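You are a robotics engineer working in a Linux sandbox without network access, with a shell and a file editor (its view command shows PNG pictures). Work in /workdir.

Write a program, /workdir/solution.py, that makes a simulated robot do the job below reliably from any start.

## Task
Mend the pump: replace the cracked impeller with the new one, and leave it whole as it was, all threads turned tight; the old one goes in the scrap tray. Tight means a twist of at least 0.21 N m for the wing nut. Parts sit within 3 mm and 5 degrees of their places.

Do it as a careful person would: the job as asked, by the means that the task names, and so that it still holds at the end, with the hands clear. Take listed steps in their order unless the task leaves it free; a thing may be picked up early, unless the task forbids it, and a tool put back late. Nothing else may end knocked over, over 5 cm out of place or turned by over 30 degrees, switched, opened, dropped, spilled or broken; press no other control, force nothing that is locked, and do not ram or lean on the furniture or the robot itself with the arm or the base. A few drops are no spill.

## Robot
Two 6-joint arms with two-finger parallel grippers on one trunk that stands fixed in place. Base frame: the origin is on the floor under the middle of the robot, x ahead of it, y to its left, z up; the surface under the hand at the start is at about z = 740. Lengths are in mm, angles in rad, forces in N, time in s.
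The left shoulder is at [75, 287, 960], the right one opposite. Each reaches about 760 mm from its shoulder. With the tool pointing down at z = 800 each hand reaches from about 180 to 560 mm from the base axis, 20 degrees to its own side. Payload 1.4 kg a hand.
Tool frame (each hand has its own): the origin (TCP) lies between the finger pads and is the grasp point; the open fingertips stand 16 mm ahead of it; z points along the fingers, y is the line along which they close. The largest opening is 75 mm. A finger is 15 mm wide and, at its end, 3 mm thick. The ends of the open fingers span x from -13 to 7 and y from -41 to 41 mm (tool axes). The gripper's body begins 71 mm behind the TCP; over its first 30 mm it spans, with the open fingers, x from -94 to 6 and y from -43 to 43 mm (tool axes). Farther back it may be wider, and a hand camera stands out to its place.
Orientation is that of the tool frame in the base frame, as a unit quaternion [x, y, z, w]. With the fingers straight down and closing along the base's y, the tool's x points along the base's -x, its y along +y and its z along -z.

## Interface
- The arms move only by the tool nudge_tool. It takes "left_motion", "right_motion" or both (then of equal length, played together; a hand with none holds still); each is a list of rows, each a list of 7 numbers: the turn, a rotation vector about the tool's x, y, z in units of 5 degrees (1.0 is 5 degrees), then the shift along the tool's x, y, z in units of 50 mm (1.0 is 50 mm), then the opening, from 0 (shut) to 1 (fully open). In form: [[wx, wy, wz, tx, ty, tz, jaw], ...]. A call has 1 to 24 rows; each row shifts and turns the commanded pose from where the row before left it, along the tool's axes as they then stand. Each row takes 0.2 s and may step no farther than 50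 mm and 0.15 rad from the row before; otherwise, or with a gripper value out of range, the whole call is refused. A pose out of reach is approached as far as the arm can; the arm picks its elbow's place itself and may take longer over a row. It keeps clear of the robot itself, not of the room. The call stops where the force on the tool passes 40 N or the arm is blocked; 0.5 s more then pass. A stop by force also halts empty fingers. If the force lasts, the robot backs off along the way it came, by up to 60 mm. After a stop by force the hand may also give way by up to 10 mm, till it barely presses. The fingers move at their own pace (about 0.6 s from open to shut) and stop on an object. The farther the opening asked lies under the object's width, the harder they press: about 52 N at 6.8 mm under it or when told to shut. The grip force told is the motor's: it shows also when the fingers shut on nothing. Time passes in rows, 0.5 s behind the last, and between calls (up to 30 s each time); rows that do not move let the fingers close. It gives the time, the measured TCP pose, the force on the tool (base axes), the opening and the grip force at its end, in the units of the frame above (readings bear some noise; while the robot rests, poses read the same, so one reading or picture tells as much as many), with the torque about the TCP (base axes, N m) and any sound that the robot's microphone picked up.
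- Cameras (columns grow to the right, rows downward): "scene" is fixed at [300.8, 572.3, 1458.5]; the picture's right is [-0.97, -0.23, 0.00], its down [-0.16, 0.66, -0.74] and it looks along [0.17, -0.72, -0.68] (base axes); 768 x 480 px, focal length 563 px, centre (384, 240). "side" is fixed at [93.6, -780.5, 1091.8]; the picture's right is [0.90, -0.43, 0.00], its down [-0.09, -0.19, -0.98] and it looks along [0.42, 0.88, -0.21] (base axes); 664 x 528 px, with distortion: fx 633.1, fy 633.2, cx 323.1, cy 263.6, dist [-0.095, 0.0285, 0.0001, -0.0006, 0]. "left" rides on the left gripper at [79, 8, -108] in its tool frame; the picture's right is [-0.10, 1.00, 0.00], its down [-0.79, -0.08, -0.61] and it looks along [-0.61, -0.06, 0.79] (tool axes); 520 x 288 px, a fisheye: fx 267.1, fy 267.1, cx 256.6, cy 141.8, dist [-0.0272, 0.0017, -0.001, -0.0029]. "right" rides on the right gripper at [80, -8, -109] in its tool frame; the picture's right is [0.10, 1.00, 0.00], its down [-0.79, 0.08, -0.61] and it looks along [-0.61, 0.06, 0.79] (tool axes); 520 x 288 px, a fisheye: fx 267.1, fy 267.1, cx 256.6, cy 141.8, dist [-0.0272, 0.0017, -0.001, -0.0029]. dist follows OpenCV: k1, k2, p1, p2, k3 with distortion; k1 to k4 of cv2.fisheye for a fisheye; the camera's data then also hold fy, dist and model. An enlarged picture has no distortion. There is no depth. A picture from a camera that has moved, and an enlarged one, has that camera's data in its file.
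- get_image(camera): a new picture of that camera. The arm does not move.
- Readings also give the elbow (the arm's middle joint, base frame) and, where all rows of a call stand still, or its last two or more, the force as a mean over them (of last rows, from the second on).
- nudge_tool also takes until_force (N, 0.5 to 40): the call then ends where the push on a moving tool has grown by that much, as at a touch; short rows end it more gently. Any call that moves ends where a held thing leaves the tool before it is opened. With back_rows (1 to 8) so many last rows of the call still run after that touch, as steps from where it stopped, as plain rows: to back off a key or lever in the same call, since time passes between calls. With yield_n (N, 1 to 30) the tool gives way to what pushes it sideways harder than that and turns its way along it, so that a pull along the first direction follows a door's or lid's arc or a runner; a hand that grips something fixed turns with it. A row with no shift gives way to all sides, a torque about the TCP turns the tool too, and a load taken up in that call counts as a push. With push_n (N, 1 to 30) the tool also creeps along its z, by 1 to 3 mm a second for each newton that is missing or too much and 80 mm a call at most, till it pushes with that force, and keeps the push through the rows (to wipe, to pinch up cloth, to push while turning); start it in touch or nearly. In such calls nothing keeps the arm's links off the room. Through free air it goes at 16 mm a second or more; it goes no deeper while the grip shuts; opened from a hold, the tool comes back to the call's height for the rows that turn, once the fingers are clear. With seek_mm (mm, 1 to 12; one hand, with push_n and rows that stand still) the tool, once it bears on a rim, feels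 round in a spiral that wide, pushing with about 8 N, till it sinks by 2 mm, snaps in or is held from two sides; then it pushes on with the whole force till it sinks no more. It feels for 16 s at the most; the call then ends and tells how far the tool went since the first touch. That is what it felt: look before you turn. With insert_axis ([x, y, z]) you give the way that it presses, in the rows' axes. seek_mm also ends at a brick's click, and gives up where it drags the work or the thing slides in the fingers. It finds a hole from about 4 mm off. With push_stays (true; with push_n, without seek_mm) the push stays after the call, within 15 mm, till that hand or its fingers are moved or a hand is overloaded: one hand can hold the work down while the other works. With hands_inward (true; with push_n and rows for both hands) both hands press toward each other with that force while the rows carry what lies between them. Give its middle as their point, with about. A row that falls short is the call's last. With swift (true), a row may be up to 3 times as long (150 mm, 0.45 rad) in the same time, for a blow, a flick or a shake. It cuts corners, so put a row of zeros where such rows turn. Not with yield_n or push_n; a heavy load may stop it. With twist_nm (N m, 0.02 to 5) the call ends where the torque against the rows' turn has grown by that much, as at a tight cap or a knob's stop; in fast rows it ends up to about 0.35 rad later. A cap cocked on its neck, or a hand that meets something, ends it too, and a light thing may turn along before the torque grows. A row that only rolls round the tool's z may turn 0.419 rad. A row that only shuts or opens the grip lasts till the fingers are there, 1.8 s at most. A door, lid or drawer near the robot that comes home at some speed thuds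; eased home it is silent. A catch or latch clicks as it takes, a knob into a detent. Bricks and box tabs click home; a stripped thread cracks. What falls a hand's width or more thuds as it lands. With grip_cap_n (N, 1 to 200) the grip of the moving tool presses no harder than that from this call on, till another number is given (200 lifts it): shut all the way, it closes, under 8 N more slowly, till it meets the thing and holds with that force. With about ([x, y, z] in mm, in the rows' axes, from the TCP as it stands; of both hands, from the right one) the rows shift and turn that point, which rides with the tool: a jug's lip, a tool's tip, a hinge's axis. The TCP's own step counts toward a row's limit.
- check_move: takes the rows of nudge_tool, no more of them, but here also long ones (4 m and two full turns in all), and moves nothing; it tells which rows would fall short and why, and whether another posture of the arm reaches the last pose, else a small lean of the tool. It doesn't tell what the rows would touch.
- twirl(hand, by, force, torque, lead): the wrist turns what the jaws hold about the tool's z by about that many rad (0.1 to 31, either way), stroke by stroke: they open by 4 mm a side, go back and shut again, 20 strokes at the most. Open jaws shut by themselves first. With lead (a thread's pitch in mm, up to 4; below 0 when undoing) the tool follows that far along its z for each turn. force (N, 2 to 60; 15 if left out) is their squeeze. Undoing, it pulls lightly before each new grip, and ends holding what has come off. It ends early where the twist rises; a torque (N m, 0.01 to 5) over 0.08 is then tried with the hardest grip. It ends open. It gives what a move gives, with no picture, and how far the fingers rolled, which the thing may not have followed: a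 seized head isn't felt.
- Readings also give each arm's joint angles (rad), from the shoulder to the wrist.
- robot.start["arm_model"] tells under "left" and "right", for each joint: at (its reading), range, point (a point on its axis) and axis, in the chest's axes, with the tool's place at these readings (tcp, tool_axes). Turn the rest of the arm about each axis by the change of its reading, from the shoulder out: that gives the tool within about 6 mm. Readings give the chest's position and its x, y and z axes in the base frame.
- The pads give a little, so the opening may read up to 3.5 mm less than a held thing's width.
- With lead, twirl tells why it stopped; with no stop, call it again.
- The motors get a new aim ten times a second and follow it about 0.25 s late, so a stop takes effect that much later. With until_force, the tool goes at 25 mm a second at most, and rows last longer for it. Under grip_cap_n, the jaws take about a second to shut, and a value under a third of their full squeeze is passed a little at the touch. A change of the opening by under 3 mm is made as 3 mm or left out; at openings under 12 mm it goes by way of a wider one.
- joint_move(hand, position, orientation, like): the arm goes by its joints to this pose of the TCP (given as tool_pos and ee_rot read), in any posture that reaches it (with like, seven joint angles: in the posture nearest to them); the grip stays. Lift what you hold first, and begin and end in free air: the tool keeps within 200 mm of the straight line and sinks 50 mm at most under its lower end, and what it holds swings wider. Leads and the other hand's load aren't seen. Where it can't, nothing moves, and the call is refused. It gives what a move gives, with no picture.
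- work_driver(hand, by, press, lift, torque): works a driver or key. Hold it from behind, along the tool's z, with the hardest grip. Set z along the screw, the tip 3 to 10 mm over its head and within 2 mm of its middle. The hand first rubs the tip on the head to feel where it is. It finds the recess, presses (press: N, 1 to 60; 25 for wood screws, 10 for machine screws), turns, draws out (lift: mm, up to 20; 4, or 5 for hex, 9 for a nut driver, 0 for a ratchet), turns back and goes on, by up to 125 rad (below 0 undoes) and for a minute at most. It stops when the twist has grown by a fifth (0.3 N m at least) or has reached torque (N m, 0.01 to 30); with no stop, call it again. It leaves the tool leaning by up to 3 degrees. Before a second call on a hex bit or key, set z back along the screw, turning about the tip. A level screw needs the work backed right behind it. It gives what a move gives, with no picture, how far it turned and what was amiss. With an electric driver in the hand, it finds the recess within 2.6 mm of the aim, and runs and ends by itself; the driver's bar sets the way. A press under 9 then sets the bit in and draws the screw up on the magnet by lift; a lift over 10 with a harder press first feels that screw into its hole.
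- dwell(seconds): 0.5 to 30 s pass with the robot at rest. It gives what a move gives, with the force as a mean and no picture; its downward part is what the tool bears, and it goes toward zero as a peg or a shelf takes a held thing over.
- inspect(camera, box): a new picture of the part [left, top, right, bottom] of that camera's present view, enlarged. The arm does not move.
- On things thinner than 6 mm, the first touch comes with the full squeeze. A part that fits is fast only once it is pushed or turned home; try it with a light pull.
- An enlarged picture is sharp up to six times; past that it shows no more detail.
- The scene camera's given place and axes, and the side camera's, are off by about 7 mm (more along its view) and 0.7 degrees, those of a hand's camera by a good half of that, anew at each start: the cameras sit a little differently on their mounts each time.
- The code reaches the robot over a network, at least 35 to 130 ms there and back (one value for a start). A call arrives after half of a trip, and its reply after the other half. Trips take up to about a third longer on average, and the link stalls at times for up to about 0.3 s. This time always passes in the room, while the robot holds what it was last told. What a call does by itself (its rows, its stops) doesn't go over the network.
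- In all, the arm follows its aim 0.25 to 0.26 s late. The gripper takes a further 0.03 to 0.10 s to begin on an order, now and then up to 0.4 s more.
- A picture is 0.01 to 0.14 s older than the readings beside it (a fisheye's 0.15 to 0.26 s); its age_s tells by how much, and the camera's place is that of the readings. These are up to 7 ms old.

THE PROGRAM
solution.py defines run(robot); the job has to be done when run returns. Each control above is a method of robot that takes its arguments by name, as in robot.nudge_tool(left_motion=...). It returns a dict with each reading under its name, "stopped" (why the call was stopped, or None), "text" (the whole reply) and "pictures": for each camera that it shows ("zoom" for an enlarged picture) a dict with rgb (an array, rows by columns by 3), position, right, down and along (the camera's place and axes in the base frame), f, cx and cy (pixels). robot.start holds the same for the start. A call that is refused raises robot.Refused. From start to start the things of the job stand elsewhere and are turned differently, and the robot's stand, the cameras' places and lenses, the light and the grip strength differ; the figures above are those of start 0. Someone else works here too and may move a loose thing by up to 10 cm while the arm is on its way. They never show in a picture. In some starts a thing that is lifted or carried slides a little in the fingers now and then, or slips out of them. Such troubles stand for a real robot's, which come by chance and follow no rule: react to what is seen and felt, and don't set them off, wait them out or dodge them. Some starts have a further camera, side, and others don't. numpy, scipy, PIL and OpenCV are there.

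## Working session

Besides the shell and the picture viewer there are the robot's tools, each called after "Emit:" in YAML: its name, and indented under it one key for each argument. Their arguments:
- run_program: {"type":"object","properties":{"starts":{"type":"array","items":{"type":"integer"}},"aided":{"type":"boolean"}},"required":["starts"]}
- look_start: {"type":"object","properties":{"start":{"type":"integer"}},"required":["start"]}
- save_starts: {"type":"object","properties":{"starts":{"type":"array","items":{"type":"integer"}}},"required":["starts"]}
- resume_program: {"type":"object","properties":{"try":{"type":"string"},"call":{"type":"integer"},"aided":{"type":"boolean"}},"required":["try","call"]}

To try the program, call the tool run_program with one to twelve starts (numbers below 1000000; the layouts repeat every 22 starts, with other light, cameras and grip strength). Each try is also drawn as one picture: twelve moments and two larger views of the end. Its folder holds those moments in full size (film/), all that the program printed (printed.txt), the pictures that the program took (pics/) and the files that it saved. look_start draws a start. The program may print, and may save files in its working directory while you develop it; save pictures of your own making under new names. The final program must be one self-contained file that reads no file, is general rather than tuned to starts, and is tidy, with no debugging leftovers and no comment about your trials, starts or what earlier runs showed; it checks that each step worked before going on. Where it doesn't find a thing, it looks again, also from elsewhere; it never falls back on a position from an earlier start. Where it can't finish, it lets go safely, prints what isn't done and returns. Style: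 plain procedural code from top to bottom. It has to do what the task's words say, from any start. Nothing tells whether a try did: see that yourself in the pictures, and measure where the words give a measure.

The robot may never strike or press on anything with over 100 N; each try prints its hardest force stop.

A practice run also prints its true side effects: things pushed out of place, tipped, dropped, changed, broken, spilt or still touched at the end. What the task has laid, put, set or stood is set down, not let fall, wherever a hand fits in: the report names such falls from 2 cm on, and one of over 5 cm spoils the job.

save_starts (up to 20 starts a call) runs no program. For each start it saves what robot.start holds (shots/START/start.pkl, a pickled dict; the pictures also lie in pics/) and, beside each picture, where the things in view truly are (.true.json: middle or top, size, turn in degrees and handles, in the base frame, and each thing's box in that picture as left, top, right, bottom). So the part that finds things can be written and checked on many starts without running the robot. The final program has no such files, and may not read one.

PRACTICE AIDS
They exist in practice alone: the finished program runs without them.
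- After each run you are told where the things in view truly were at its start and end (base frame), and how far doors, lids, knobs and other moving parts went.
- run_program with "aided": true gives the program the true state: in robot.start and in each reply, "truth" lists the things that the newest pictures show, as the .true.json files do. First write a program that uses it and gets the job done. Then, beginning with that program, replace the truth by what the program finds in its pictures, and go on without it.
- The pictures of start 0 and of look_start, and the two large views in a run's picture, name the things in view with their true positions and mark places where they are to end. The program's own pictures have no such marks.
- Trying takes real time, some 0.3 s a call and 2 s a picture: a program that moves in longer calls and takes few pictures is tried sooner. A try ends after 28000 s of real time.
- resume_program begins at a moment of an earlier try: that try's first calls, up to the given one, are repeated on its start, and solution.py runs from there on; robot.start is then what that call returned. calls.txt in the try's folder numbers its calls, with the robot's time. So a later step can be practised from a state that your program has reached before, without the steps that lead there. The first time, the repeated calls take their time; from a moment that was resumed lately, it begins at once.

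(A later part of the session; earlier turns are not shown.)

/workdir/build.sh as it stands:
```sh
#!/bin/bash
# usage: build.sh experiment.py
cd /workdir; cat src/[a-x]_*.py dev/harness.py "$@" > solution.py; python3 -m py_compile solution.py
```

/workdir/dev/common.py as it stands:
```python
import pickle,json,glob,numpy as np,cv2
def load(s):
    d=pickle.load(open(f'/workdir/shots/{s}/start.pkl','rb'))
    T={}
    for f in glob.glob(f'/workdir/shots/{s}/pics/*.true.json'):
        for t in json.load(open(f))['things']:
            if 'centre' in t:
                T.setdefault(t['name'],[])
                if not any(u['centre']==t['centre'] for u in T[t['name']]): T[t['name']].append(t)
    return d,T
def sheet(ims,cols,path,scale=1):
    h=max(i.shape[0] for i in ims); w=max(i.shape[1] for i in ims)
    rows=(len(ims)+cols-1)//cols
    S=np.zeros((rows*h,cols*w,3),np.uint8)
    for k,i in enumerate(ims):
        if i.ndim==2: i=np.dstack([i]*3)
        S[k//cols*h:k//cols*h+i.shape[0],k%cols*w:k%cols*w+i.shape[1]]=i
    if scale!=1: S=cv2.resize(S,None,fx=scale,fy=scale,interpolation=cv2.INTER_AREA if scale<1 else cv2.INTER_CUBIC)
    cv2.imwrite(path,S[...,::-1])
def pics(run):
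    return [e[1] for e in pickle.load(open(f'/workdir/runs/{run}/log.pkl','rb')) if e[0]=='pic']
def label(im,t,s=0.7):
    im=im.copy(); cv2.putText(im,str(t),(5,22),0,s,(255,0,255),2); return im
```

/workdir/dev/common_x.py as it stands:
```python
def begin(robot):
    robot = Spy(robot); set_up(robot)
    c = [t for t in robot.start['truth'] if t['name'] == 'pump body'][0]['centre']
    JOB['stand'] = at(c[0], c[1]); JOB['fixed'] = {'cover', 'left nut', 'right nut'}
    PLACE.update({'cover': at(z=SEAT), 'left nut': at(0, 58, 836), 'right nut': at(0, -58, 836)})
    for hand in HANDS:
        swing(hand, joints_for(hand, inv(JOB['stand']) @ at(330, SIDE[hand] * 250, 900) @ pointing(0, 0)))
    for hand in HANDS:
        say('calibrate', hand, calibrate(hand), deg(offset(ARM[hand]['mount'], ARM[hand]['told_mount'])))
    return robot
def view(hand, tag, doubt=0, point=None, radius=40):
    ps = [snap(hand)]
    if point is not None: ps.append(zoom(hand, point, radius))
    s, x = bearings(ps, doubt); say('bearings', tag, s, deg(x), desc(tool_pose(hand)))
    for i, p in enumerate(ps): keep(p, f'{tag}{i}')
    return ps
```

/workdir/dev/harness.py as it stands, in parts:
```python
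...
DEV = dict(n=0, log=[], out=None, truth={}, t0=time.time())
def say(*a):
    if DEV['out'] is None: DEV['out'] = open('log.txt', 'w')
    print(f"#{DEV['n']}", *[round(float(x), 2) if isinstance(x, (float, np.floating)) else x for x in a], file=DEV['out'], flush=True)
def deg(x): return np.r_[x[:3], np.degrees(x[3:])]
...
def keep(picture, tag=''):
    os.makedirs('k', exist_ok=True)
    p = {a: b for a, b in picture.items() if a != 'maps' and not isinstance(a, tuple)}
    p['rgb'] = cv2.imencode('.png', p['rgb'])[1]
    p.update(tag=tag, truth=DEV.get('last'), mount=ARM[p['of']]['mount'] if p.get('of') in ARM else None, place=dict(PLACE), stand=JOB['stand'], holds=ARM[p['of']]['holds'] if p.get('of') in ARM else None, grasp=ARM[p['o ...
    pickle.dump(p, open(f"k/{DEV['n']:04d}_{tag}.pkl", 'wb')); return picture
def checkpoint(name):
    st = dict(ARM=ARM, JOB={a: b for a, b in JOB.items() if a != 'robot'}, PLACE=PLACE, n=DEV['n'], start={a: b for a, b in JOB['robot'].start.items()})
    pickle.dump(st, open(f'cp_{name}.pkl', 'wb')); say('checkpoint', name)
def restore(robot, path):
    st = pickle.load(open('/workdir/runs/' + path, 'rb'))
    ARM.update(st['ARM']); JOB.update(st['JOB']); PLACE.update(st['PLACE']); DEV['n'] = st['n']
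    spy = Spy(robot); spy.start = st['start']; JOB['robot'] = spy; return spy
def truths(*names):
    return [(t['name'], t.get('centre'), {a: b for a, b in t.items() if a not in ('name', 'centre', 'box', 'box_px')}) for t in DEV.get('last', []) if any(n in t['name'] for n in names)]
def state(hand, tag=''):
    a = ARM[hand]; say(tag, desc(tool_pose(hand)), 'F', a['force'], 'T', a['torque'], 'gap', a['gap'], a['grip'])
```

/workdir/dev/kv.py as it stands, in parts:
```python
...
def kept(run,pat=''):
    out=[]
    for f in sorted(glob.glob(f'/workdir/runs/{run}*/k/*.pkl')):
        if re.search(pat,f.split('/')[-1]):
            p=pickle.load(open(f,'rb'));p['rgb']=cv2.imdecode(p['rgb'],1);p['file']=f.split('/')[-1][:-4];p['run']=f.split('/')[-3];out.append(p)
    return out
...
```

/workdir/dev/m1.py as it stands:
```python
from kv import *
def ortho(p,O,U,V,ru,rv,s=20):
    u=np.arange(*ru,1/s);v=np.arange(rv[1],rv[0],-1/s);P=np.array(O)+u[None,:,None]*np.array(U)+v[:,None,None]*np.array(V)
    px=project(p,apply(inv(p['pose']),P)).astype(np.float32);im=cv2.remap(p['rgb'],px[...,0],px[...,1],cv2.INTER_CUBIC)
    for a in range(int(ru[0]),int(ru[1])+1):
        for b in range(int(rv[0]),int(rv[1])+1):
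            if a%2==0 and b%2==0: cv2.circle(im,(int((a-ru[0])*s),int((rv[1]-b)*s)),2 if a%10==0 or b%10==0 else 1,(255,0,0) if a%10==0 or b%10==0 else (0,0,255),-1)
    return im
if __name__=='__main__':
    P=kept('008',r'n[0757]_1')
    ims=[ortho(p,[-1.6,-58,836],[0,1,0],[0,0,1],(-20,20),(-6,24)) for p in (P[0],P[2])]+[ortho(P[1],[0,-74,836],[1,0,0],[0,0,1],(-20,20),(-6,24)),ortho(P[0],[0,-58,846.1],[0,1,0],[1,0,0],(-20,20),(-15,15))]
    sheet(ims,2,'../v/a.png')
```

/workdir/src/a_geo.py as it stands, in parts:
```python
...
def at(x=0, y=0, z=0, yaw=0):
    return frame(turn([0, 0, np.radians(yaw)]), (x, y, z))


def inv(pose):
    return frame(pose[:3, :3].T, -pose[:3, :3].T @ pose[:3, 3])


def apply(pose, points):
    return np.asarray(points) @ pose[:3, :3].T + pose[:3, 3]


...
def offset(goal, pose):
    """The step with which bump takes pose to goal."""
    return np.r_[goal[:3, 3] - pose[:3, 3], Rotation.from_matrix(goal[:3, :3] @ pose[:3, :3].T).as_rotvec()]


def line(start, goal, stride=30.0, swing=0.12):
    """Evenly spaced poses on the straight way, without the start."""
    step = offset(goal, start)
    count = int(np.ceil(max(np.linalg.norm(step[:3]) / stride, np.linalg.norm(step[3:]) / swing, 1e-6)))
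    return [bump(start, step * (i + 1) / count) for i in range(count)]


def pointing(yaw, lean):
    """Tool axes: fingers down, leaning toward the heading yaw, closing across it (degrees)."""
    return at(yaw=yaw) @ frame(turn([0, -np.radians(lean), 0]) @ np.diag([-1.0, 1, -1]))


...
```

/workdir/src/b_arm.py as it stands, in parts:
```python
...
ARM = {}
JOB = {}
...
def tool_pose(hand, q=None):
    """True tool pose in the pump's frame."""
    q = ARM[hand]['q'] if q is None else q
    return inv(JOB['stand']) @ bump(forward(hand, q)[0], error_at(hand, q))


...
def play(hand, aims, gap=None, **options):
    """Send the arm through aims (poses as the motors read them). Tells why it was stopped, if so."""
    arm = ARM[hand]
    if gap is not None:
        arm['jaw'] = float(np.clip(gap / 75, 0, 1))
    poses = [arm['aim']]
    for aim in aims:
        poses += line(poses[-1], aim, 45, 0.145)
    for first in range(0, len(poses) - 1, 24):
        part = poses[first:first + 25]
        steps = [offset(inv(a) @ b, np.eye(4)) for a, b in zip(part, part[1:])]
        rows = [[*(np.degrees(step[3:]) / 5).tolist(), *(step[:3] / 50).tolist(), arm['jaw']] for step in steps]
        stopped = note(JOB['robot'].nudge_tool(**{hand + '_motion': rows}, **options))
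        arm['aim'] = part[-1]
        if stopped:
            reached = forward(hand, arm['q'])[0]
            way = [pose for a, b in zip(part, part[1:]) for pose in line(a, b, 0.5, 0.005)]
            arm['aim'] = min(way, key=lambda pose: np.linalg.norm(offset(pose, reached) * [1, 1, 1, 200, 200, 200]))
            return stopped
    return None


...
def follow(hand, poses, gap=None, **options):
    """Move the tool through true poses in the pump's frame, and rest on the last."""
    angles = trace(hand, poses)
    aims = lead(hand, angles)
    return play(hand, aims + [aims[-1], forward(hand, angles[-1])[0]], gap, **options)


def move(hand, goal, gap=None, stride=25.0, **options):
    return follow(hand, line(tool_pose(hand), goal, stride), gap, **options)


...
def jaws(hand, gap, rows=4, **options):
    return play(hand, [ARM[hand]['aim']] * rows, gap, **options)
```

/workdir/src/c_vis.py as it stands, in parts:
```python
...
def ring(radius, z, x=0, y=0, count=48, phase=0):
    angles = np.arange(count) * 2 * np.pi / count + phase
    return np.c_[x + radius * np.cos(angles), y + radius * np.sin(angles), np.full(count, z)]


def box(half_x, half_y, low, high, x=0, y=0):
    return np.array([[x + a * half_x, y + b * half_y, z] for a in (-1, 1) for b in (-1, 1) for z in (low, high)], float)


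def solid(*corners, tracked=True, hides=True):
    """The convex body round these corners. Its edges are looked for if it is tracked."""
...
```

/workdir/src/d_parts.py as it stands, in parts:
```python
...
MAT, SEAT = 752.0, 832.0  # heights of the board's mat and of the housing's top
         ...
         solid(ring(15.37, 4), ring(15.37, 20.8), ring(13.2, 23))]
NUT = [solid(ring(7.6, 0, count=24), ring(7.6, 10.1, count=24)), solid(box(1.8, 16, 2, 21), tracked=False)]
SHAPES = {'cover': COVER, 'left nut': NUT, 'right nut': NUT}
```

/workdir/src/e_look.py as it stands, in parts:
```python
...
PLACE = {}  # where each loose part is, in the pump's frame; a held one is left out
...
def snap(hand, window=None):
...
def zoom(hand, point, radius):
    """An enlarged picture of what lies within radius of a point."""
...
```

View /workdir/v/a.png

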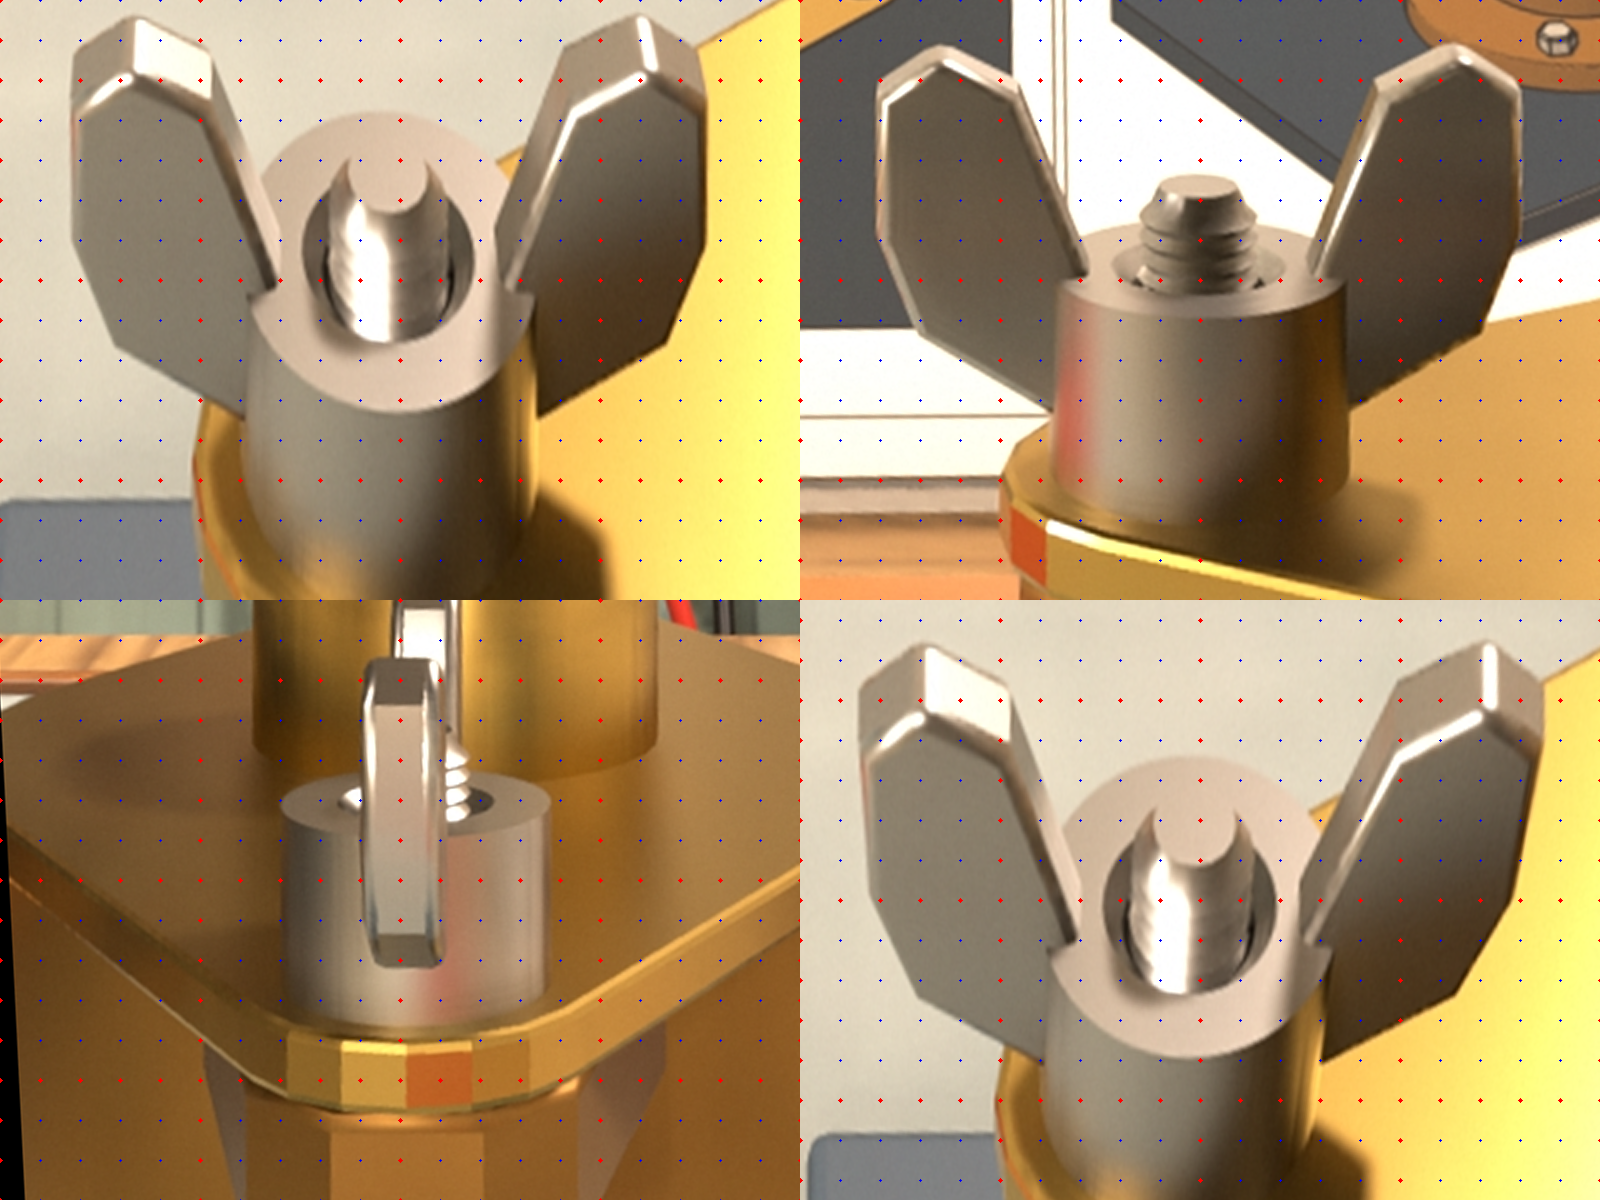

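```bash
cd /workdir; python3 - <<'EOF'
s=open('src/b_arm.py').read()
s=s.replace("poses += line(poses[-1], aim, 45, 0.145)","poses += line(poses[-1], aim, *((135, 0.435) if options.get('swift') else (45, 0.145)))")
s=s.replace("steps = [offset(inv(a) @ b, np.eye(4)) for a, b","steps = [offset(inv(a) @ b, np.eye(4)).round(8) for a, b")
open('src/b_arm.py','w').write(s)
s=open('src/d_parts.py').read()
s=s.replace("NUT = [solid(ring(7.6, 0, count=24), ring(7.6, 10.1, count=24)), solid(box(1.8, 16, 2, 21), tracked=False)]","""WING = ((5.2, 2.3), (14, 7.3), (16, 12.3), (16, 19.2), (12.8, 21.3), (9.1, 19.5), (5.2, 9.6))
NUT = [solid(ring(7.5, 0, count=24), ring(7.25, 10, count=24)), solid(ring(4.35, 9.9, count=24), ring(4.35, 10.05, count=24), hides=False),
       *(solid(*(box(1.85, 0, z, z, y=s * y) for y, z in WING)) for s in (-1, 1))]""")
open('src/d_parts.py','w').write(s)
s=open('dev/harness.py').read()
s=s.replace("""print(f"#{DEV['n']}",""","""print(f"#{DEV['n']}|{time.time()-DEV['t0']:.0f}s",""")
open('dev/harness.py','w').write(s)
EOF
cat > dev/e7.py <<'EOF'
def tr(*n): say([(t[0], t[1], t[2].get('yaw'), t[2].get('tilt'), t[2].get('foot_top_z')) for t in truths(*n)])
def nut_grip(P, lean=15): return P @ at(z=15.5) @ pointing(0, lean) @ at(2, 0, -7)
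def put(h, name, P, high=45):
    G = inv(ARM[h]['grasp'])
    move(h, at(z=high) @ P @ G); view(h, 'above', 0)
    move(h, at(z=6) @ P @ G); state(h, 'near')
    move(h, at(z=-5) @ P @ G, stride=5); state(h, 'down')
    keep(zoom(h, P[:3, 3] + [0, 0, 10], 40), 'down')
    jaws(h, ARM[h]['gap'] + 14, 1); state(h, 'open'); ARM[h]['holds'] = None; PLACE[name] = P
    move(h, tool_pose(h) @ at(z=-40)); view(h, 'left_' + name[:5], 0, P[:3, 3] + [0, 0, 10], 35); tr(name[-3:])
def run(robot):
    robot = restore(robot, '010_start0/cp_a.pkl'); say('begin')
    h = 'right'
    ARM[h]['holds'] = 'right nut'; ARM[h]['grasp'] = inv(nut_grip(np.eye(4))); del PLACE['right nut']
    move(h, at(z=25) @ tool_pose(h)); view(h, 'held', 0, [0, -58, 880], 40); tr('nut')
    move(h, at(-110, -130, 900) @ pointing(30, 15)); keep(zoom(h, apply(tool_pose(h), [0, 0, 12]), 28), 'held_b')
    put(h, 'right nut', at(-110, -130, MAT, 30))
    move(h, at(z=120) @ tool_pose(h)); move(h, at(-130, -260, 930) @ pointing(0, 10))
    h = 'left'; say('left hand')
    move(h, at(-90, 110, 920) @ pointing(-35, 15), 44); view(h, 'far', 8)
    def grasp(yaw, rise=0, back=0): return nut_grip(at(0, 58, 836 + rise, yaw)) @ at(z=-back)
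    move(h, grasp(0, 0, 30)); view(h, 'pre', 0)
    JOB['fixed'] = {'cover'}
    move(h, grasp(0)); view(h, 'at', 0, [0, 58, 848], 30); move(h, grasp(0))
    y0, y1, rise = 0, 50, 0
    for i in range(17):
        jaws(h, 0, 1); n = 9 if i < 8 else 12
        d = (y1 - y0 + 1) / 360
        follow(h, [grasp(y0 + (y1 - y0 + 1) * t, rise + d * t) for t in np.linspace(0, 1, n)[1:]], swift=True); rise += d; state(h, f'turned {rise:.1f}')
        z0 = tool_pose(h)[2, 3]
        if i in (0, 3, 6) or rise > 5.5:
            aim = ARM[h]['aim']
            if rise > 5.5: play(h, [at(z=d) @ aim for d in (8, 16, 16)]); state(h, 'pulled')
            free = tool_pose(h)[2, 3] - z0 > 4.5
            view(h, f's{i}_', 0, [0, 58, 848 + rise], 30); tr('nut')
            if free: break
            if rise > 5.5: play(h, [aim, aim])
        jaws(h, 44, 1); y0 = y1 - 180
        follow(h, [grasp(y, rise) for y in np.linspace(y1, y0, n)[1:]], swift=True); state(h, 'back')
    ARM[h]['holds'] = 'left nut'; ARM[h]['grasp'] = inv(nut_grip(np.eye(4))); del PLACE['left nut']
    move(h, at(z=25) @ tool_pose(h)); view(h, 'held', 0, [0, 58, 880], 40); tr('nut')
    move(h, at(-110, 120, 900) @ pointing(-30, 15)); keep(zoom(h, apply(tool_pose(h), [0, 0, 12]), 28), 'held_b')
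    put(h, 'left nut', at(-110, 120, MAT, -30))
    for yaw, lean, back in ((0, 15, 60), (-50, 30, 50), (40, 10, 40)):
        move(h, at(z=60) @ tool_pose(h))
        move(h, at(-19, 247, 790) @ pointing(yaw, lean) @ at(z=-back), 75); view(h, f'imp{yaw}_', 0, [-19, 247, 775], 42)
    move(h, at(-130, 260, 930) @ pointing(0, 10))
    checkpoint('nuts')
    h = 'right'
    G = at(z=16) @ pointing(30, 15) @ at(2, 0, -7)
    move(h, at(z=SEAT + 25) @ G @ at(z=-25), 50); view(h, 'cov', 0)
    move(h, at(z=SEAT) @ G); view(h, 'cov', 0, [0, 0, 845], 70); move(h, at(z=SEAT) @ G); state(h)
    jaws(h, 0, 1); state(h, 'shut'); view(h, 'covshut', 0, [0, 0, 845], 70)
    ARM[h]['holds'] = 'cover'; ARM[h]['grasp'] = inv(tool_pose(h)) @ at(z=SEAT); del PLACE['cover']; JOB['fixed'] = set()
    for z in (5, 10, 16, 25, 45):
        move(h, at(z=SEAT + z) @ inv(ARM[h]['grasp'])); state(h, f'lift {z}')
    view(h, 'covup', 0, [0, 0, 870], 80); tr('cover', 'imp')
    move(h, at(-70, -250, 880, -30) @ inv(ARM[h]['grasp'])); keep(snap(h), 'covheld'); keep(zoom(h, apply(tool_pose(h), [0, 0, 20]), 80), 'covheld')
    put(h, 'cover', at(-70, -250, MAT, -30))
    move(h, at(z=100) @ tool_pose(h))
    for yaw, lean, back in ((30, 15, 60), (80, 15, 45), (-20, 15, 45), (30, 30, 45)):
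        move(h, at(0, 0, 840) @ pointing(yaw, lean) @ at(z=-back), 75); view(h, f'open{yaw}_{lean}_', 0, [0, 0, 830], 45); tr('imp')
    checkpoint('open')
EOF
./build.sh dev/common_x.py dev/e7.py
```

```text
(no output)
```

Emit:
resume_program:
  try: "010_start0"
  call: 180
  aided: true

```text
start 0: the program ran to its end; ended at 492 s after 155 calls; force stops 0; side effects: none; picture: runs/011_start0/film.png
truly, at the start (base frame, mm): new impeller middle [436.0, 197.0, 774.0], turned -101.0 degrees; pump cover middle [455.0, -50.0, 843.0], turned -90.0 degrees; wing nut middle [455.0, 8.0, 846.0], turned -90.0 degrees; wing nut middle [455.0, -108.0, 846.0], turned -90.0 degrees; scrap tray top [525.0, -280.0, 756.0], turned -90.0 degrees; pump body middle [455.0, -50.0, 801.0], turned -90.0 degrees; pump work board middle [455.0, -50.0, 750.0], turned -90.0 degrees; scrap tray middle [525.0, -280.0, 764.0], turned -90.0 degrees
truly, at the end (base frame, mm): new impeller middle [436.0, 197.0, 774.0], turned -101.0 degrees; pump cover middle [380.0, -298.0, 763.0], turned -119.0 degrees; wing nut middle [346.0, 68.0, 762.0], turned -113.0 degrees; wing nut middle [342.0, -177.0, 762.0], turned 121.0 degrees; cracked impeller middle [455.0, -50.0, 824.0], turned -90.0 degrees; scrap tray top [525.0, -280.0, 756.0], turned -90.0 degrees; pump body middle [455.0, -50.0, 801.0], turned -90.0 degrees; pump work board middle [455.0, -50.0, 750.0], turned -90.0 degrees; scrap tray middle [525.0, -280.0, 764.0], turned -90.0 degrees; pump leaflet middle [779.0, -47.0, 873.0], turned -90.0 degrees; lamp work board middle [450.0, -50.0, 516.0], turned -90.0 degrees
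```

```bash
cd /workdir; cat runs/011_start0/log.txt | sed "s/  */ /g; s/'wing nut', //g" | cut -c1-230
```

```text
#180|245s begin
#183|249s bearings held 0.75 [ 0.41 -1.23 0.57 -0.26 -0.19 -0.08] [ 3.2 -57.8 894.6] yaw 126.4 tilt 14.2
#183|249s [([455.0, 8.0, 846.0], -90.0, 0, [836.0, 857.0]), ([453.0, -103.0, 884.0], -143.0, 3, [873.0, 895.0])]
#187|259s bearings above 0.71 [-0.34 -0.72 -0.16 -0.35 -0.02 -0.14] [-115.4 -128.4 818.2] yaw 30.7 tilt 14.1
#188|262s near [-116.1 -129.1 778.9] yaw 30.7 tilt 14.2 F [-0.3 -0.6 0.2] T [-0.02 0.01 0.07] gap 30.8 52.3
#189|265s down [-116.7 -130.2 772. ] yaw 30.3 tilt 13.8 F [-3.2 -0.5 5. ] T [ 0. -0.07 0.02] gap 30.8 52.3
#191|267s open [-113.8 -128.5 772.2] yaw 30.4 tilt 14.6 F [0.6 0.5 1.4] T [0.02 0.09 0. ] gap 44.9 0.0
#194|270s bearings left_right 0.77 [-0.82 2.55 -0.83 -0.08 0.21 0.15] [-120.9 -132. 810. ] yaw 30.5 tilt 14.3
#194|270s [([455.0, 8.0, 846.0], -90.0, 0, [836.0, 857.0]), ([342.0, -177.0, 762.0], 121.0, 0, [752.0, 773.0])]
#196|274s left hand
#198|277s bearings far 0.7 [ 1.46 -8.15 3.3 -1.85 0.76 0. ] [-94.6 117.1 917.2] yaw -35.2 tilt 14.6
#200|280s bearings pre 0.67 [ 1.6 2.71 0.11 -0.29 -0.54 0.47] [-13.2 54.3 887. ] yaw -0.8 tilt 14.3
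#203|283s bearings at 0.64 [-0.64 0.56 0.58 0.06 -0.08 -0.27] [ -6.3 57.4 856.4] yaw -0.1 tilt 14.8
#206|296s turned 0.1 [ -3.4 55. 858.4] yaw 50.5 tilt 15.0 F [-2.9 2. 0.3] T [-0.11 -0.09 -0.08] gap 30.8 52.1
#208|298s bearings s0_ 0.62 [ 0.53 1.27 1.55 -0.53 0.38 -0.3 ] [ -4.4 53.4 857.6] yaw 50.7 tilt 15.6
#208|298s [([455.0, 8.0, 847.0], -39.0, 0, [836.0, 857.0]), ([342.0, -177.0, 762.0], 121.0, 0, [752.0, 773.0])]
#210|305s back [ 2.2 59.8 859.2] yaw -130.2 tilt 14.8 F [1.4 0. 0.2] T [0. 0. 0.02] gap 44.1 0.1
#212|316s turned 0.6 [ -4.5 53.9 856. ] yaw 50.8 tilt 14.5 F [-4.8 3.4 -0.2] T [-0.31 -0.31 -0.05] gap 30.8 52.4
#214|324s back [ 2.3 59.7 858.1] yaw -130.0 tilt 14.9 F [-0.2 0.1 1.2] T [-0.01 0.01 -0.01] gap 44.1 0.0
#216|337s turned 1.1 [ -4.7 52.8 857.3] yaw 50.8 tilt 14.2 F [ 1.1 -1.2 1. ] T [-0.16 -0.1 0.01] gap 30.8 52.1
#218|343s back [ 2.9 60.3 860.2] yaw -129.8 tilt 15.0 F [-0.1 0. 0.3] T [0. 0.01 0.02] gap 44.1 0.1
#220|356s turned 1.6 [ -4.4 53.1 859.2] yaw 50.8 tilt 14.3 F [ 0.8 -0.1 0.4] T [-0.19 -0.16 -0.02] gap 31.2 52.3
#222|358s bearings s3_ 0.59 [-0.22 0.22 -1.4 0.66 -0.4 0.08] [ -4. 53.3 859.4] yaw 50.8 tilt 14.0
#222|358s [([455.0, 8.0, 848.0], 143.0, 0, [838.0, 859.0]), ([342.0, -177.0, 762.0], 121.0, 0, [752.0, 773.0])]
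#224|365s back [ 2.9 60.3 860.8] yaw -129.9 tilt 15.0 F [ 2.3 -1.1 0.7] T [0. 0.03 0. ] gap 44.1 0.0
#226|377s turned 2.2 [ -4.9 53.7 861.2] yaw 50.4 tilt 14.0 F [-3.5 2.3 -0.1] T [ 0.09 0.18 -0.02] gap 30.8 52.5
#228|384s back [ 3.1 59.9 859.7] yaw -130.1 tilt 15.0 F [ 2.4 -1.2 -0.1] T [-0.01 0.03 0. ] gap 44.1 0.1
#230|396s turned 2.7 [ -4.1 54.8 856.9] yaw 51.2 tilt 14.2 F [-7.9 6.6 0.7] T [-0.23 -0.33 -0.01] gap 30.8 52.5
#232|403s back [ 2.9 60. 859.6] yaw -130.0 tilt 14.9 F [ 1.3 -0.2 0.3] T [-0.02 -0.02 0.01] gap 44.1 0.1
#234|413s turned 3.2 [ -4.4 53.2 859.3] yaw 50.8 tilt 14.1 F [-0.3 0.6 -0.2] T [-0.34 -0.36 -0.08] gap 30.8 51.9
#236|415s bearings s6_ 0.64 [ 0.07 0.37 0.13 -0.11 0.1 0. ] [ -4.5 53.1 859.3] yaw 50.8 tilt 14.1
#236|415s [([455.0, 8.0, 850.0], -36.0, 0, [839.0, 860.0]), ([342.0, -177.0, 762.0], 121.0, 0, [752.0, 773.0])]
#238|421s back [ 3.2 60.3 862.1] yaw -130.0 tilt 15.0 F [ 0.9 -0.2 0.1] T [0.01 0. 0. ] gap 44.1 0.1
#240|432s turned 3.7 [ -3.7 53.4 862.6] yaw 50.9 tilt 14.3 F [ 2.1 -2.5 0.8] T [-0.11 -0.1 0.03] gap 30.8 51.6
#242|437s back [ 1.8 59.7 861.1] yaw -130.0 tilt 15.0 F [ 5.5 -3.8 0.5] T [ 0. 0.05 -0.02] gap 43.7 0.1
#244|449s turned 4.2 [ -4.4 53.6 860. ] yaw 50.7 tilt 14.4 F [-4. 4.1 -0.8] T [-0.09 -0.01 -0.06] gap 30.8 52.4
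#246|455s back [ 1.5 60.5 861.8] yaw -129.9 tilt 15.1 F [-2.2 1.2 0.3] T [-0.03 -0.02 0.01] gap 44.1 0.1
#248|468s turned 4.7 [ -4. 54.5 861.3] yaw 50.8 tilt 14.7 F [-4.3 2.9 -1.4] T [-0.23 -0.12 -0.01] gap 30.8 52.1
#250|474s back [ 0.9 61.2 859.5] yaw -130.1 tilt 14.9 F [ 3.3 -2.9 -0.1] T [ 0.01 0.03 -0.01] gap 44.1 0.1
#252|485s turned 5.2 [ -4.2 53.3 859.1] yaw 51.0 tilt 14.4 F [ 0. -0.8 -0.3] T [-0.19 -0.19 -0.01] gap 30.8 52.5
#254|490s back [ 1.8 60.9 862.3] yaw -130.1 tilt 15.1 F [ 4.3 -2.4 0.8] T [ 0.02 0.01 -0.01] gap 44.1 0.1
#256|500s turned 5.7 [ -4.4 53.5 861.7] yaw 50.7 tilt 14.2 F [ 0.8 -1.9 -0.6] T [-0.16 -0.1 0.03] gap 30.8 51.9
#257|504s pulled [ -5.3 54. 862.7] yaw 50.8 tilt 14.2 F [-6. 3.7 -6.6] T [-0.27 -0.15 -0.06] gap 30.8 51.8
#259|506s bearings s11_ 0.64 [-1.27 0.9 0.85 0.08 0.24 -0.03] [ -4.9 53.6 862.4] yaw 50.8 tilt 14.3
#259|506s [([455.0, 8.0, 852.0], 147.0, 0, [842.0, 863.0]), ([342.0, -177.0, 762.0], 121.0, 0, [752.0, 773.0])]
#262|515s back [ 2.2 60.1 863.2] yaw -130.1 tilt 14.9 F [ 6.8 -3.2 1.1] T [ 0. 0.05 -0.01] gap 43.7 0.1
#264|526s turned 6.2 [ -3.1 53.4 865.8] yaw 50.7 tilt 14.4 F [-1.5 0.7 0. ] T [-0.06 0. -0.01] gap 30.8 51.8
#265|528s pulled [ -3.2 52.9 881.5] yaw 50.7 tilt 14.4 F [-3. 2.8 -1.5] T [-0.04 -0.01 -0.05] gap 30.8 53.0
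#267|529s bearings s12_ 0.64 [ 0.15 -0.3 0.51 -0.18 -0.05 -0.22] [ -3.4 53. 881.3] yaw 50.7 tilt 14.5
#267|529s [([456.0, 8.0, 873.0], -33.0, 0, [863.0, 884.0]), ([342.0, -177.0, 762.0], 121.0, 0, [752.0, 773.0])]
#270|532s bearings held 0.59 [ 0.9 -1.49 -0.61 -0.06 0.19 -0.09] [ -5.8 53.9 903.4] yaw 50.7 tilt 14.4
#270|533s [([454.0, 9.0, 895.0], -33.0, 1, [884.0, 905.0]), ([342.0, -177.0, 762.0], 121.0, 0, [752.0, 773.0])]
#274|541s bearings above 0.81 [ 0.43 0.04 -1.77 -0.12 -0.42 0.05] [-116.1 123.8 817.1] yaw -30.0 tilt 14.6
#275|543s near [-115.1 123.3 777.5] yaw -30.0 tilt 14.7 F [-0.7 -0.4 -0.3] T [ 0.01 -0.01 -0.03] gap 30.8 51.8
#276|546s down [-113.1 122.1 770.6] yaw -29.9 tilt 15.4 F [0.4 0.9 0.4] T [-0.01 -0.01 0.01] gap 30.8 52.2
#278|548s open [-113.4 121.9 770.5] yaw -30.0 tilt 15.4 F [-0.2 -0.6 0.6] T [ 0.03 0.02 -0.02] gap 44.9 0.0
#281|550s bearings left_left 0.84 [-0.5 -0.45 0.82 0.18 0.18 -0.01] [-123.8 130.1 806.1] yaw -30.0 tilt 15.0
#281|550s [([346.0, 68.0, 762.0], -113.0, 0, [752.0, 773.0]), ([342.0, -177.0, 762.0], 121.0, 0, [752.0, 773.0])]
#285|555s bearings imp0_ 0.64 [ 3.63 -2.61 2.04 0.17 0.41 0.66] [-36.4 247.5 842.2] yaw -0.1 tilt 15.1
#289|560s bearings imp-50_ 0.76 [-1.09 -2.3 0.14 -0.03 0.16 -0.39] [-36.2 268.7 830. ] yaw -49.5 tilt 29.5
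#293|566s bearings imp40_ 0.83 [-1.29 -0.78 -0.52 0.13 -0.43 -0.28] [-25.5 243.7 827.9] yaw 39.9 tilt 9.4
#294|568s checkpoint nuts
#296|571s bearings cov 0.71 [-0.11 0.6 0.92 0.39 -0.21 -0.06] [ -8.3 -1. 903.3] yaw 30.2 tilt 14.9
#299|575s bearings cov 0.68 [ 0.53 -0.37 -0.28 0.25 -0.14 -0.05] [ -4.2 1.7 855.4] yaw 30.4 tilt 14.5
#300|576s [ -3.5 2.3 854.6] yaw 30.4 tilt 14.8 F [-4.8 -2.3 0.3] T [ 0.09 -0.04 -0.01] gap 49.9 0.0
#301|578s shut [ -1.4 0.3 854.7] yaw 30.1 tilt 14.9 F [1.1 1.2 0.5] T [-0.02 0.08 -0.02] gap 30.4 51.6
#303|580s bearings covshut 0.68 [-0.92 1.07 0.56 0.11 0.19 0.15] [ -1. -0.1 854.4] yaw 30.1 tilt 14.9
#304|584s lift 5 [ -1.6 1.1 860.6] yaw 30.2 tilt 14.5 F [ 1.6 0.4 -1.1] T [-0.05 0.03 0.02] gap 30.4 51.9
#305|587s lift 10 [ -1.9 0.9 860.7] yaw 30.0 tilt 14.4 F [-2.1 -2.6 -2.7] T [ 0.07 -0.04 0.05] gap 30.4 51.5
#306|590s lift 16 [ -1.4 0.8 866.2] yaw 30.0 tilt 14.3 F [ 3.5 1. -1. ] T [-0.02 0.04 0.05] gap 30.4 51.8
#307|594s lift 25 [ -1.6 0.5 870.5] yaw 30.0 tilt 14.1 F [-0.7 -1.1 -2.4] T [ 0. -0.07 0.02] gap 30.4 52.2
#308|597s lift 45 [ -3.5 -0. 889. ] yaw 30.0 tilt 13.1 F [ 2.4 0.8 -1.1] T [0. 0.07 0.03] gap 30.4 51.8
#310|598s bearings covup 0.75 [ 0. 0.24 1.01 -0. 0.01 0.09] [ -3.5 -0.2 888.5] yaw 29.9 tilt 13.1
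#310|598s [('new impeller', [436.0, 197.0, 774.0], -101.0, 0, [752.0, 796.0]), ('pump cover', [452.0, -50.0, 877.0], -90.0, 2, [863.0, 891.0]), ('cracked impeller', [455.0, -50.0, 824.0], -90.0, 0, [802.0, 846.0])]
#315|609s bearings above 0.59 [-0.8 2.77 -0.52 0.08 -0.31 0.07] [ -74.2 -247.9 816.2] yaw 0.4 tilt 13.6
#316|611s near [ -75.2 -246.8 776.8] yaw 0.4 tilt 13.4 F [ 1.2 -0.2 -2.7] T [-0.03 -0.01 -0.01] gap 30.4 51.8
#317|615s down [ -75.3 -246.8 773.3] yaw 0.4 tilt 13.6 F [-3.1 -1.6 4.6] T [ 0.19 -0.06 0.03] gap 30.4 52.0
#319|617s open [ -73. -246.9 773.2] yaw 0.4 tilt 14.2 F [-0.5 -1.4 1.6] T [0. 0.08 0.02] gap 44.5 0.1
#322|620s bearings left_cover 0.62 [ 0.08 -0.13 -0.53 -0.07 -0.19 -0.21] [ -81.2 -244. 811.1] yaw 0.4 tilt 14.1
#322|620s [('pump cover', [380.0, -298.0, 763.0], -119.0, 0, [752.0, 775.0])]
#326|626s bearings open30_15_ 0.62 [-0.24 -0.62 0.18 -0.15 0.31 -0.07] [-12.2 -3.6 898.6] yaw 30.0 tilt 14.9
#326|626s [('new impeller', [436.0, 197.0, 774.0], -101.0, 0, [752.0, 796.0]), ('cracked impeller', [455.0, -50.0, 824.0], -90.0, 0, [802.0, 846.0])]
#329|630s bearings open80_15_ 0.63 [ 0.5 -0.74 1.51 0.44 0.12 -0.57] [ -1.5 -6.4 881.7] yaw 80.4 tilt 14.5
#329|630s [('new impeller', [436.0, 197.0, 774.0], -101.0, 0, [752.0, 796.0]), ('cracked impeller', [455.0, -50.0, 824.0], -90.0, 0, [802.0, 846.0])]
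#332|635s bearings open-20_15_ 0.45 [0.39 0.1 0.23 0.09 0.23 0.07] [-11.1 6.7 883.8] yaw -19.9 tilt 14.8
#332|635s [('new impeller', [436.0, 197.0, 774.0], -101.0, 0, [752.0, 796.0]), ('cracked impeller', [455.0, -50.0, 824.0], -90.0, 0, [802.0, 846.0])]
#335|638s bearings open30_30_ 0.56 [ 0.75 -0.74 -0.37 0.2 0.02 0.09] [-21.9 -7.2 875.2] yaw 29.9 tilt 29.3
#335|639s [('new impeller', [436.0, 197.0, 774.0], -101.0, 0, [752.0, 796.0]), ('cracked impeller', [455.0, -50.0, 824.0], -90.0, 0, [802.0, 846.0])]
#335|639s checkpoint open
```

```bash
cd /workdir/dev; python3 -c "
from kv import *
P=kept('011','(open.*1|imp.*1|covheld|covshut1|held_b|left_cover1|left_left1)');sheet([label(p['rgb'],p['file']) for p in P if p['rgb'].shape[0]>300],4,'../v/a.png',.85)"; nproc; uptime
```

```text
2
 18:51:48 up  2:04,  0 users,  load average: 0.00, 0.00, 0.00
```

View /workdir/v/a.png

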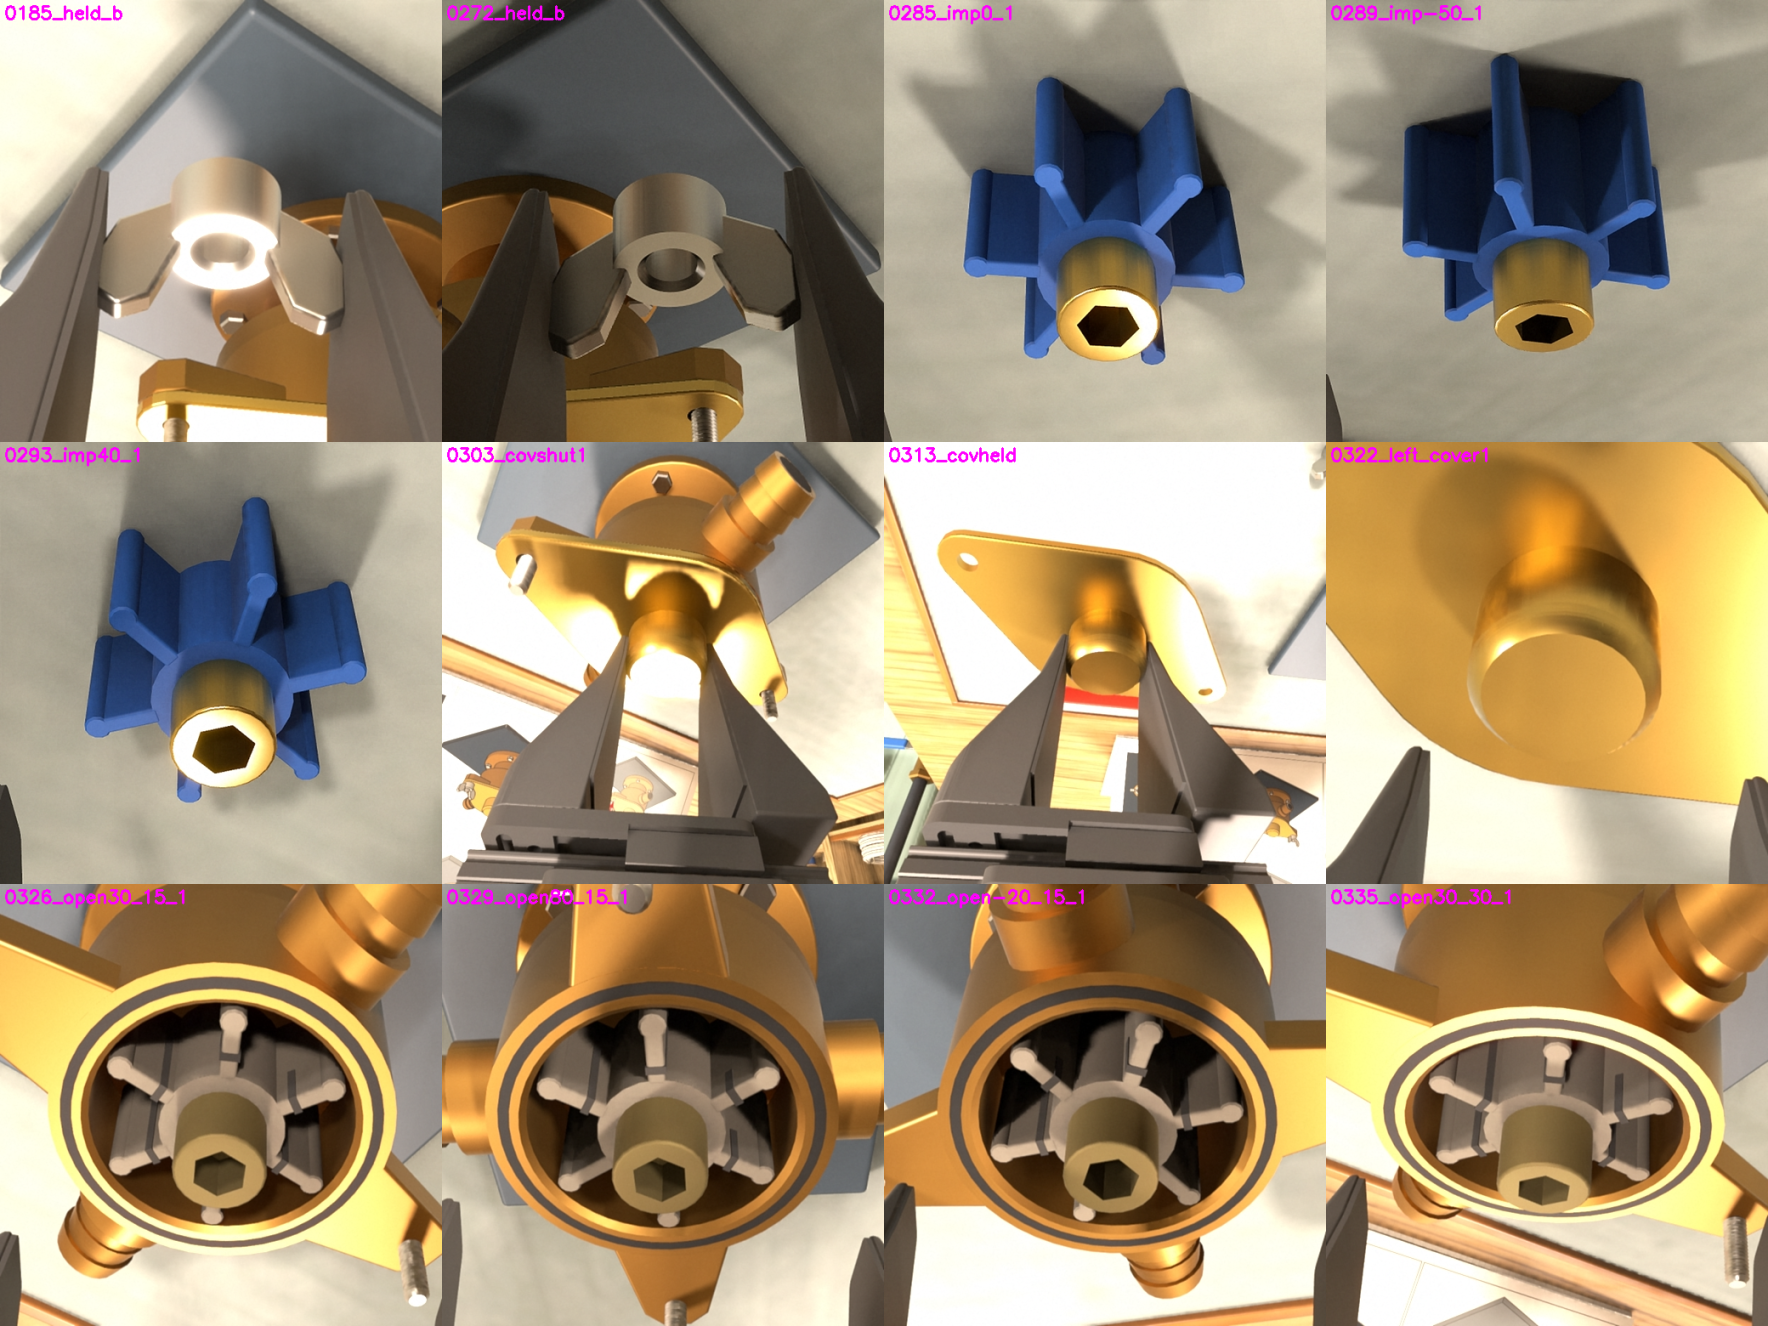

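```bash
cd /workdir; sed -n '208,216p;236,246p' runs/011_start0/calls.txt | tr '\n' ';'; echo; sed -n '121,135p' runs/010_start0/calls.txt | tr '\n' ';'; ls -la --time-style=full-iso runs/006_start*/calls.txt runs/006_start*/solution.py | awk '{print $7,$9}'; cd dev; cat > m2.py <<'EOF'
from m1 import *
P=kept('011',r'open.*_1$|open.*_1\.');Q=kept('011',r'imp.*_1\.')
print([p['file'] for p in P+Q])
ims=[ortho(P[0],[0,0,832],[0,-1,0],[1,0,0],(-40,40),(-40,40),10),ortho(P[0],[0,0,846],[0,-1,0],[1,0,0],(-20,20),(-20,20),20),ortho(Q[0],[-19,247,781],[0,-1,0],[1,0,0],(-40,40),(-40,40),10),ortho(P[1],[0,0,831],[0,-1,0],[1,0,0],(-40,40),(-40,40),10)]
sheet(ims,2,'../v/a.png')
EOF
python3 m2.py
```

```text
208 316.1 s inspect;209 317.3 s nudge_tool;210 319.9 s nudge_tool;211 320.9 s nudge_tool;212 323.5 s nudge_tool;213 325.0 s nudge_tool;214 327.6 s nudge_tool;215 329.1 s nudge_tool;216 331.7 s nudge_tool;236 364.3 s inspect;237 365.4 s nudge_tool;238 368.1 s nudge_tool;239 369.6 s nudge_tool;240 372.2 s nudge_tool;241 373.2 s nudge_tool;242 375.8 s nudge_tool;243 377.3 s nudge_tool;244 380.5 s nudge_tool;245 382.4 s nudge_tool;246 385.6 s nudge_tool;
121 160.0 s nudge_tool;122 161.0 s nudge_tool;123 166.5 s nudge_tool;124 167.5 s nudge_tool;125 168.5 s nudge_tool;126 174.0 s nudge_tool;127 174.8 s nudge_tool;128 176.0 s nudge_tool;129 177.5 s nudge_tool;130 182.9 s nudge_tool;131 183.9 s nudge_tool;132 185.0 s nudge_tool;133 190.4 s nudge_tool;134 191.2 s nudge_tool;135 192.4 s nudge_tool;00:00:00.000000000 runs/006_start0/calls.txt
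17:40:48.621655409 runs/006_start0/solution.py
00:00:00.000000000 runs/006_start1/calls.txt
17:40:47.652647525 runs/006_start1/solution.py
00:00:00.000000000 runs/006_start14/calls.txt
17:41:23.487752747 runs/006_start14/solution.py
00:00:00.000000000 runs/006_start2/calls.txt
17:41:21.007358483 runs/006_start2/solution.py
00:00:00.000000000 runs/006_start22/calls.txt
17:40:47.650527104 runs/006_start22/solution.py
00:00:00.000000000 runs/006_start3/calls.txt
17:40:45.650478573 runs/006_start3/solution.py
00:00:00.000000000 runs/006_start4/calls.txt
17:40:12.708559312 runs/006_start4/solution.py
00:00:00.000000000 runs/006_start5/calls.txt
17:40:12.600402334 runs/006_start5/solution.py
00:00:00.000000000 runs/006_start6/calls.txt
17:40:12.807555482 runs/006_start6/solution.py
00:00:00.000000000 runs/006_start8/calls.txt
17:40:10.880003524 runs/006_start8/solution.py
['0326_open30_15_1', '0329_open80_15_1', '0332_open-20_15_1', '0335_open30_30_1', '0285_imp0_1', '0289_imp-50_1', '0293_imp40_1']
```

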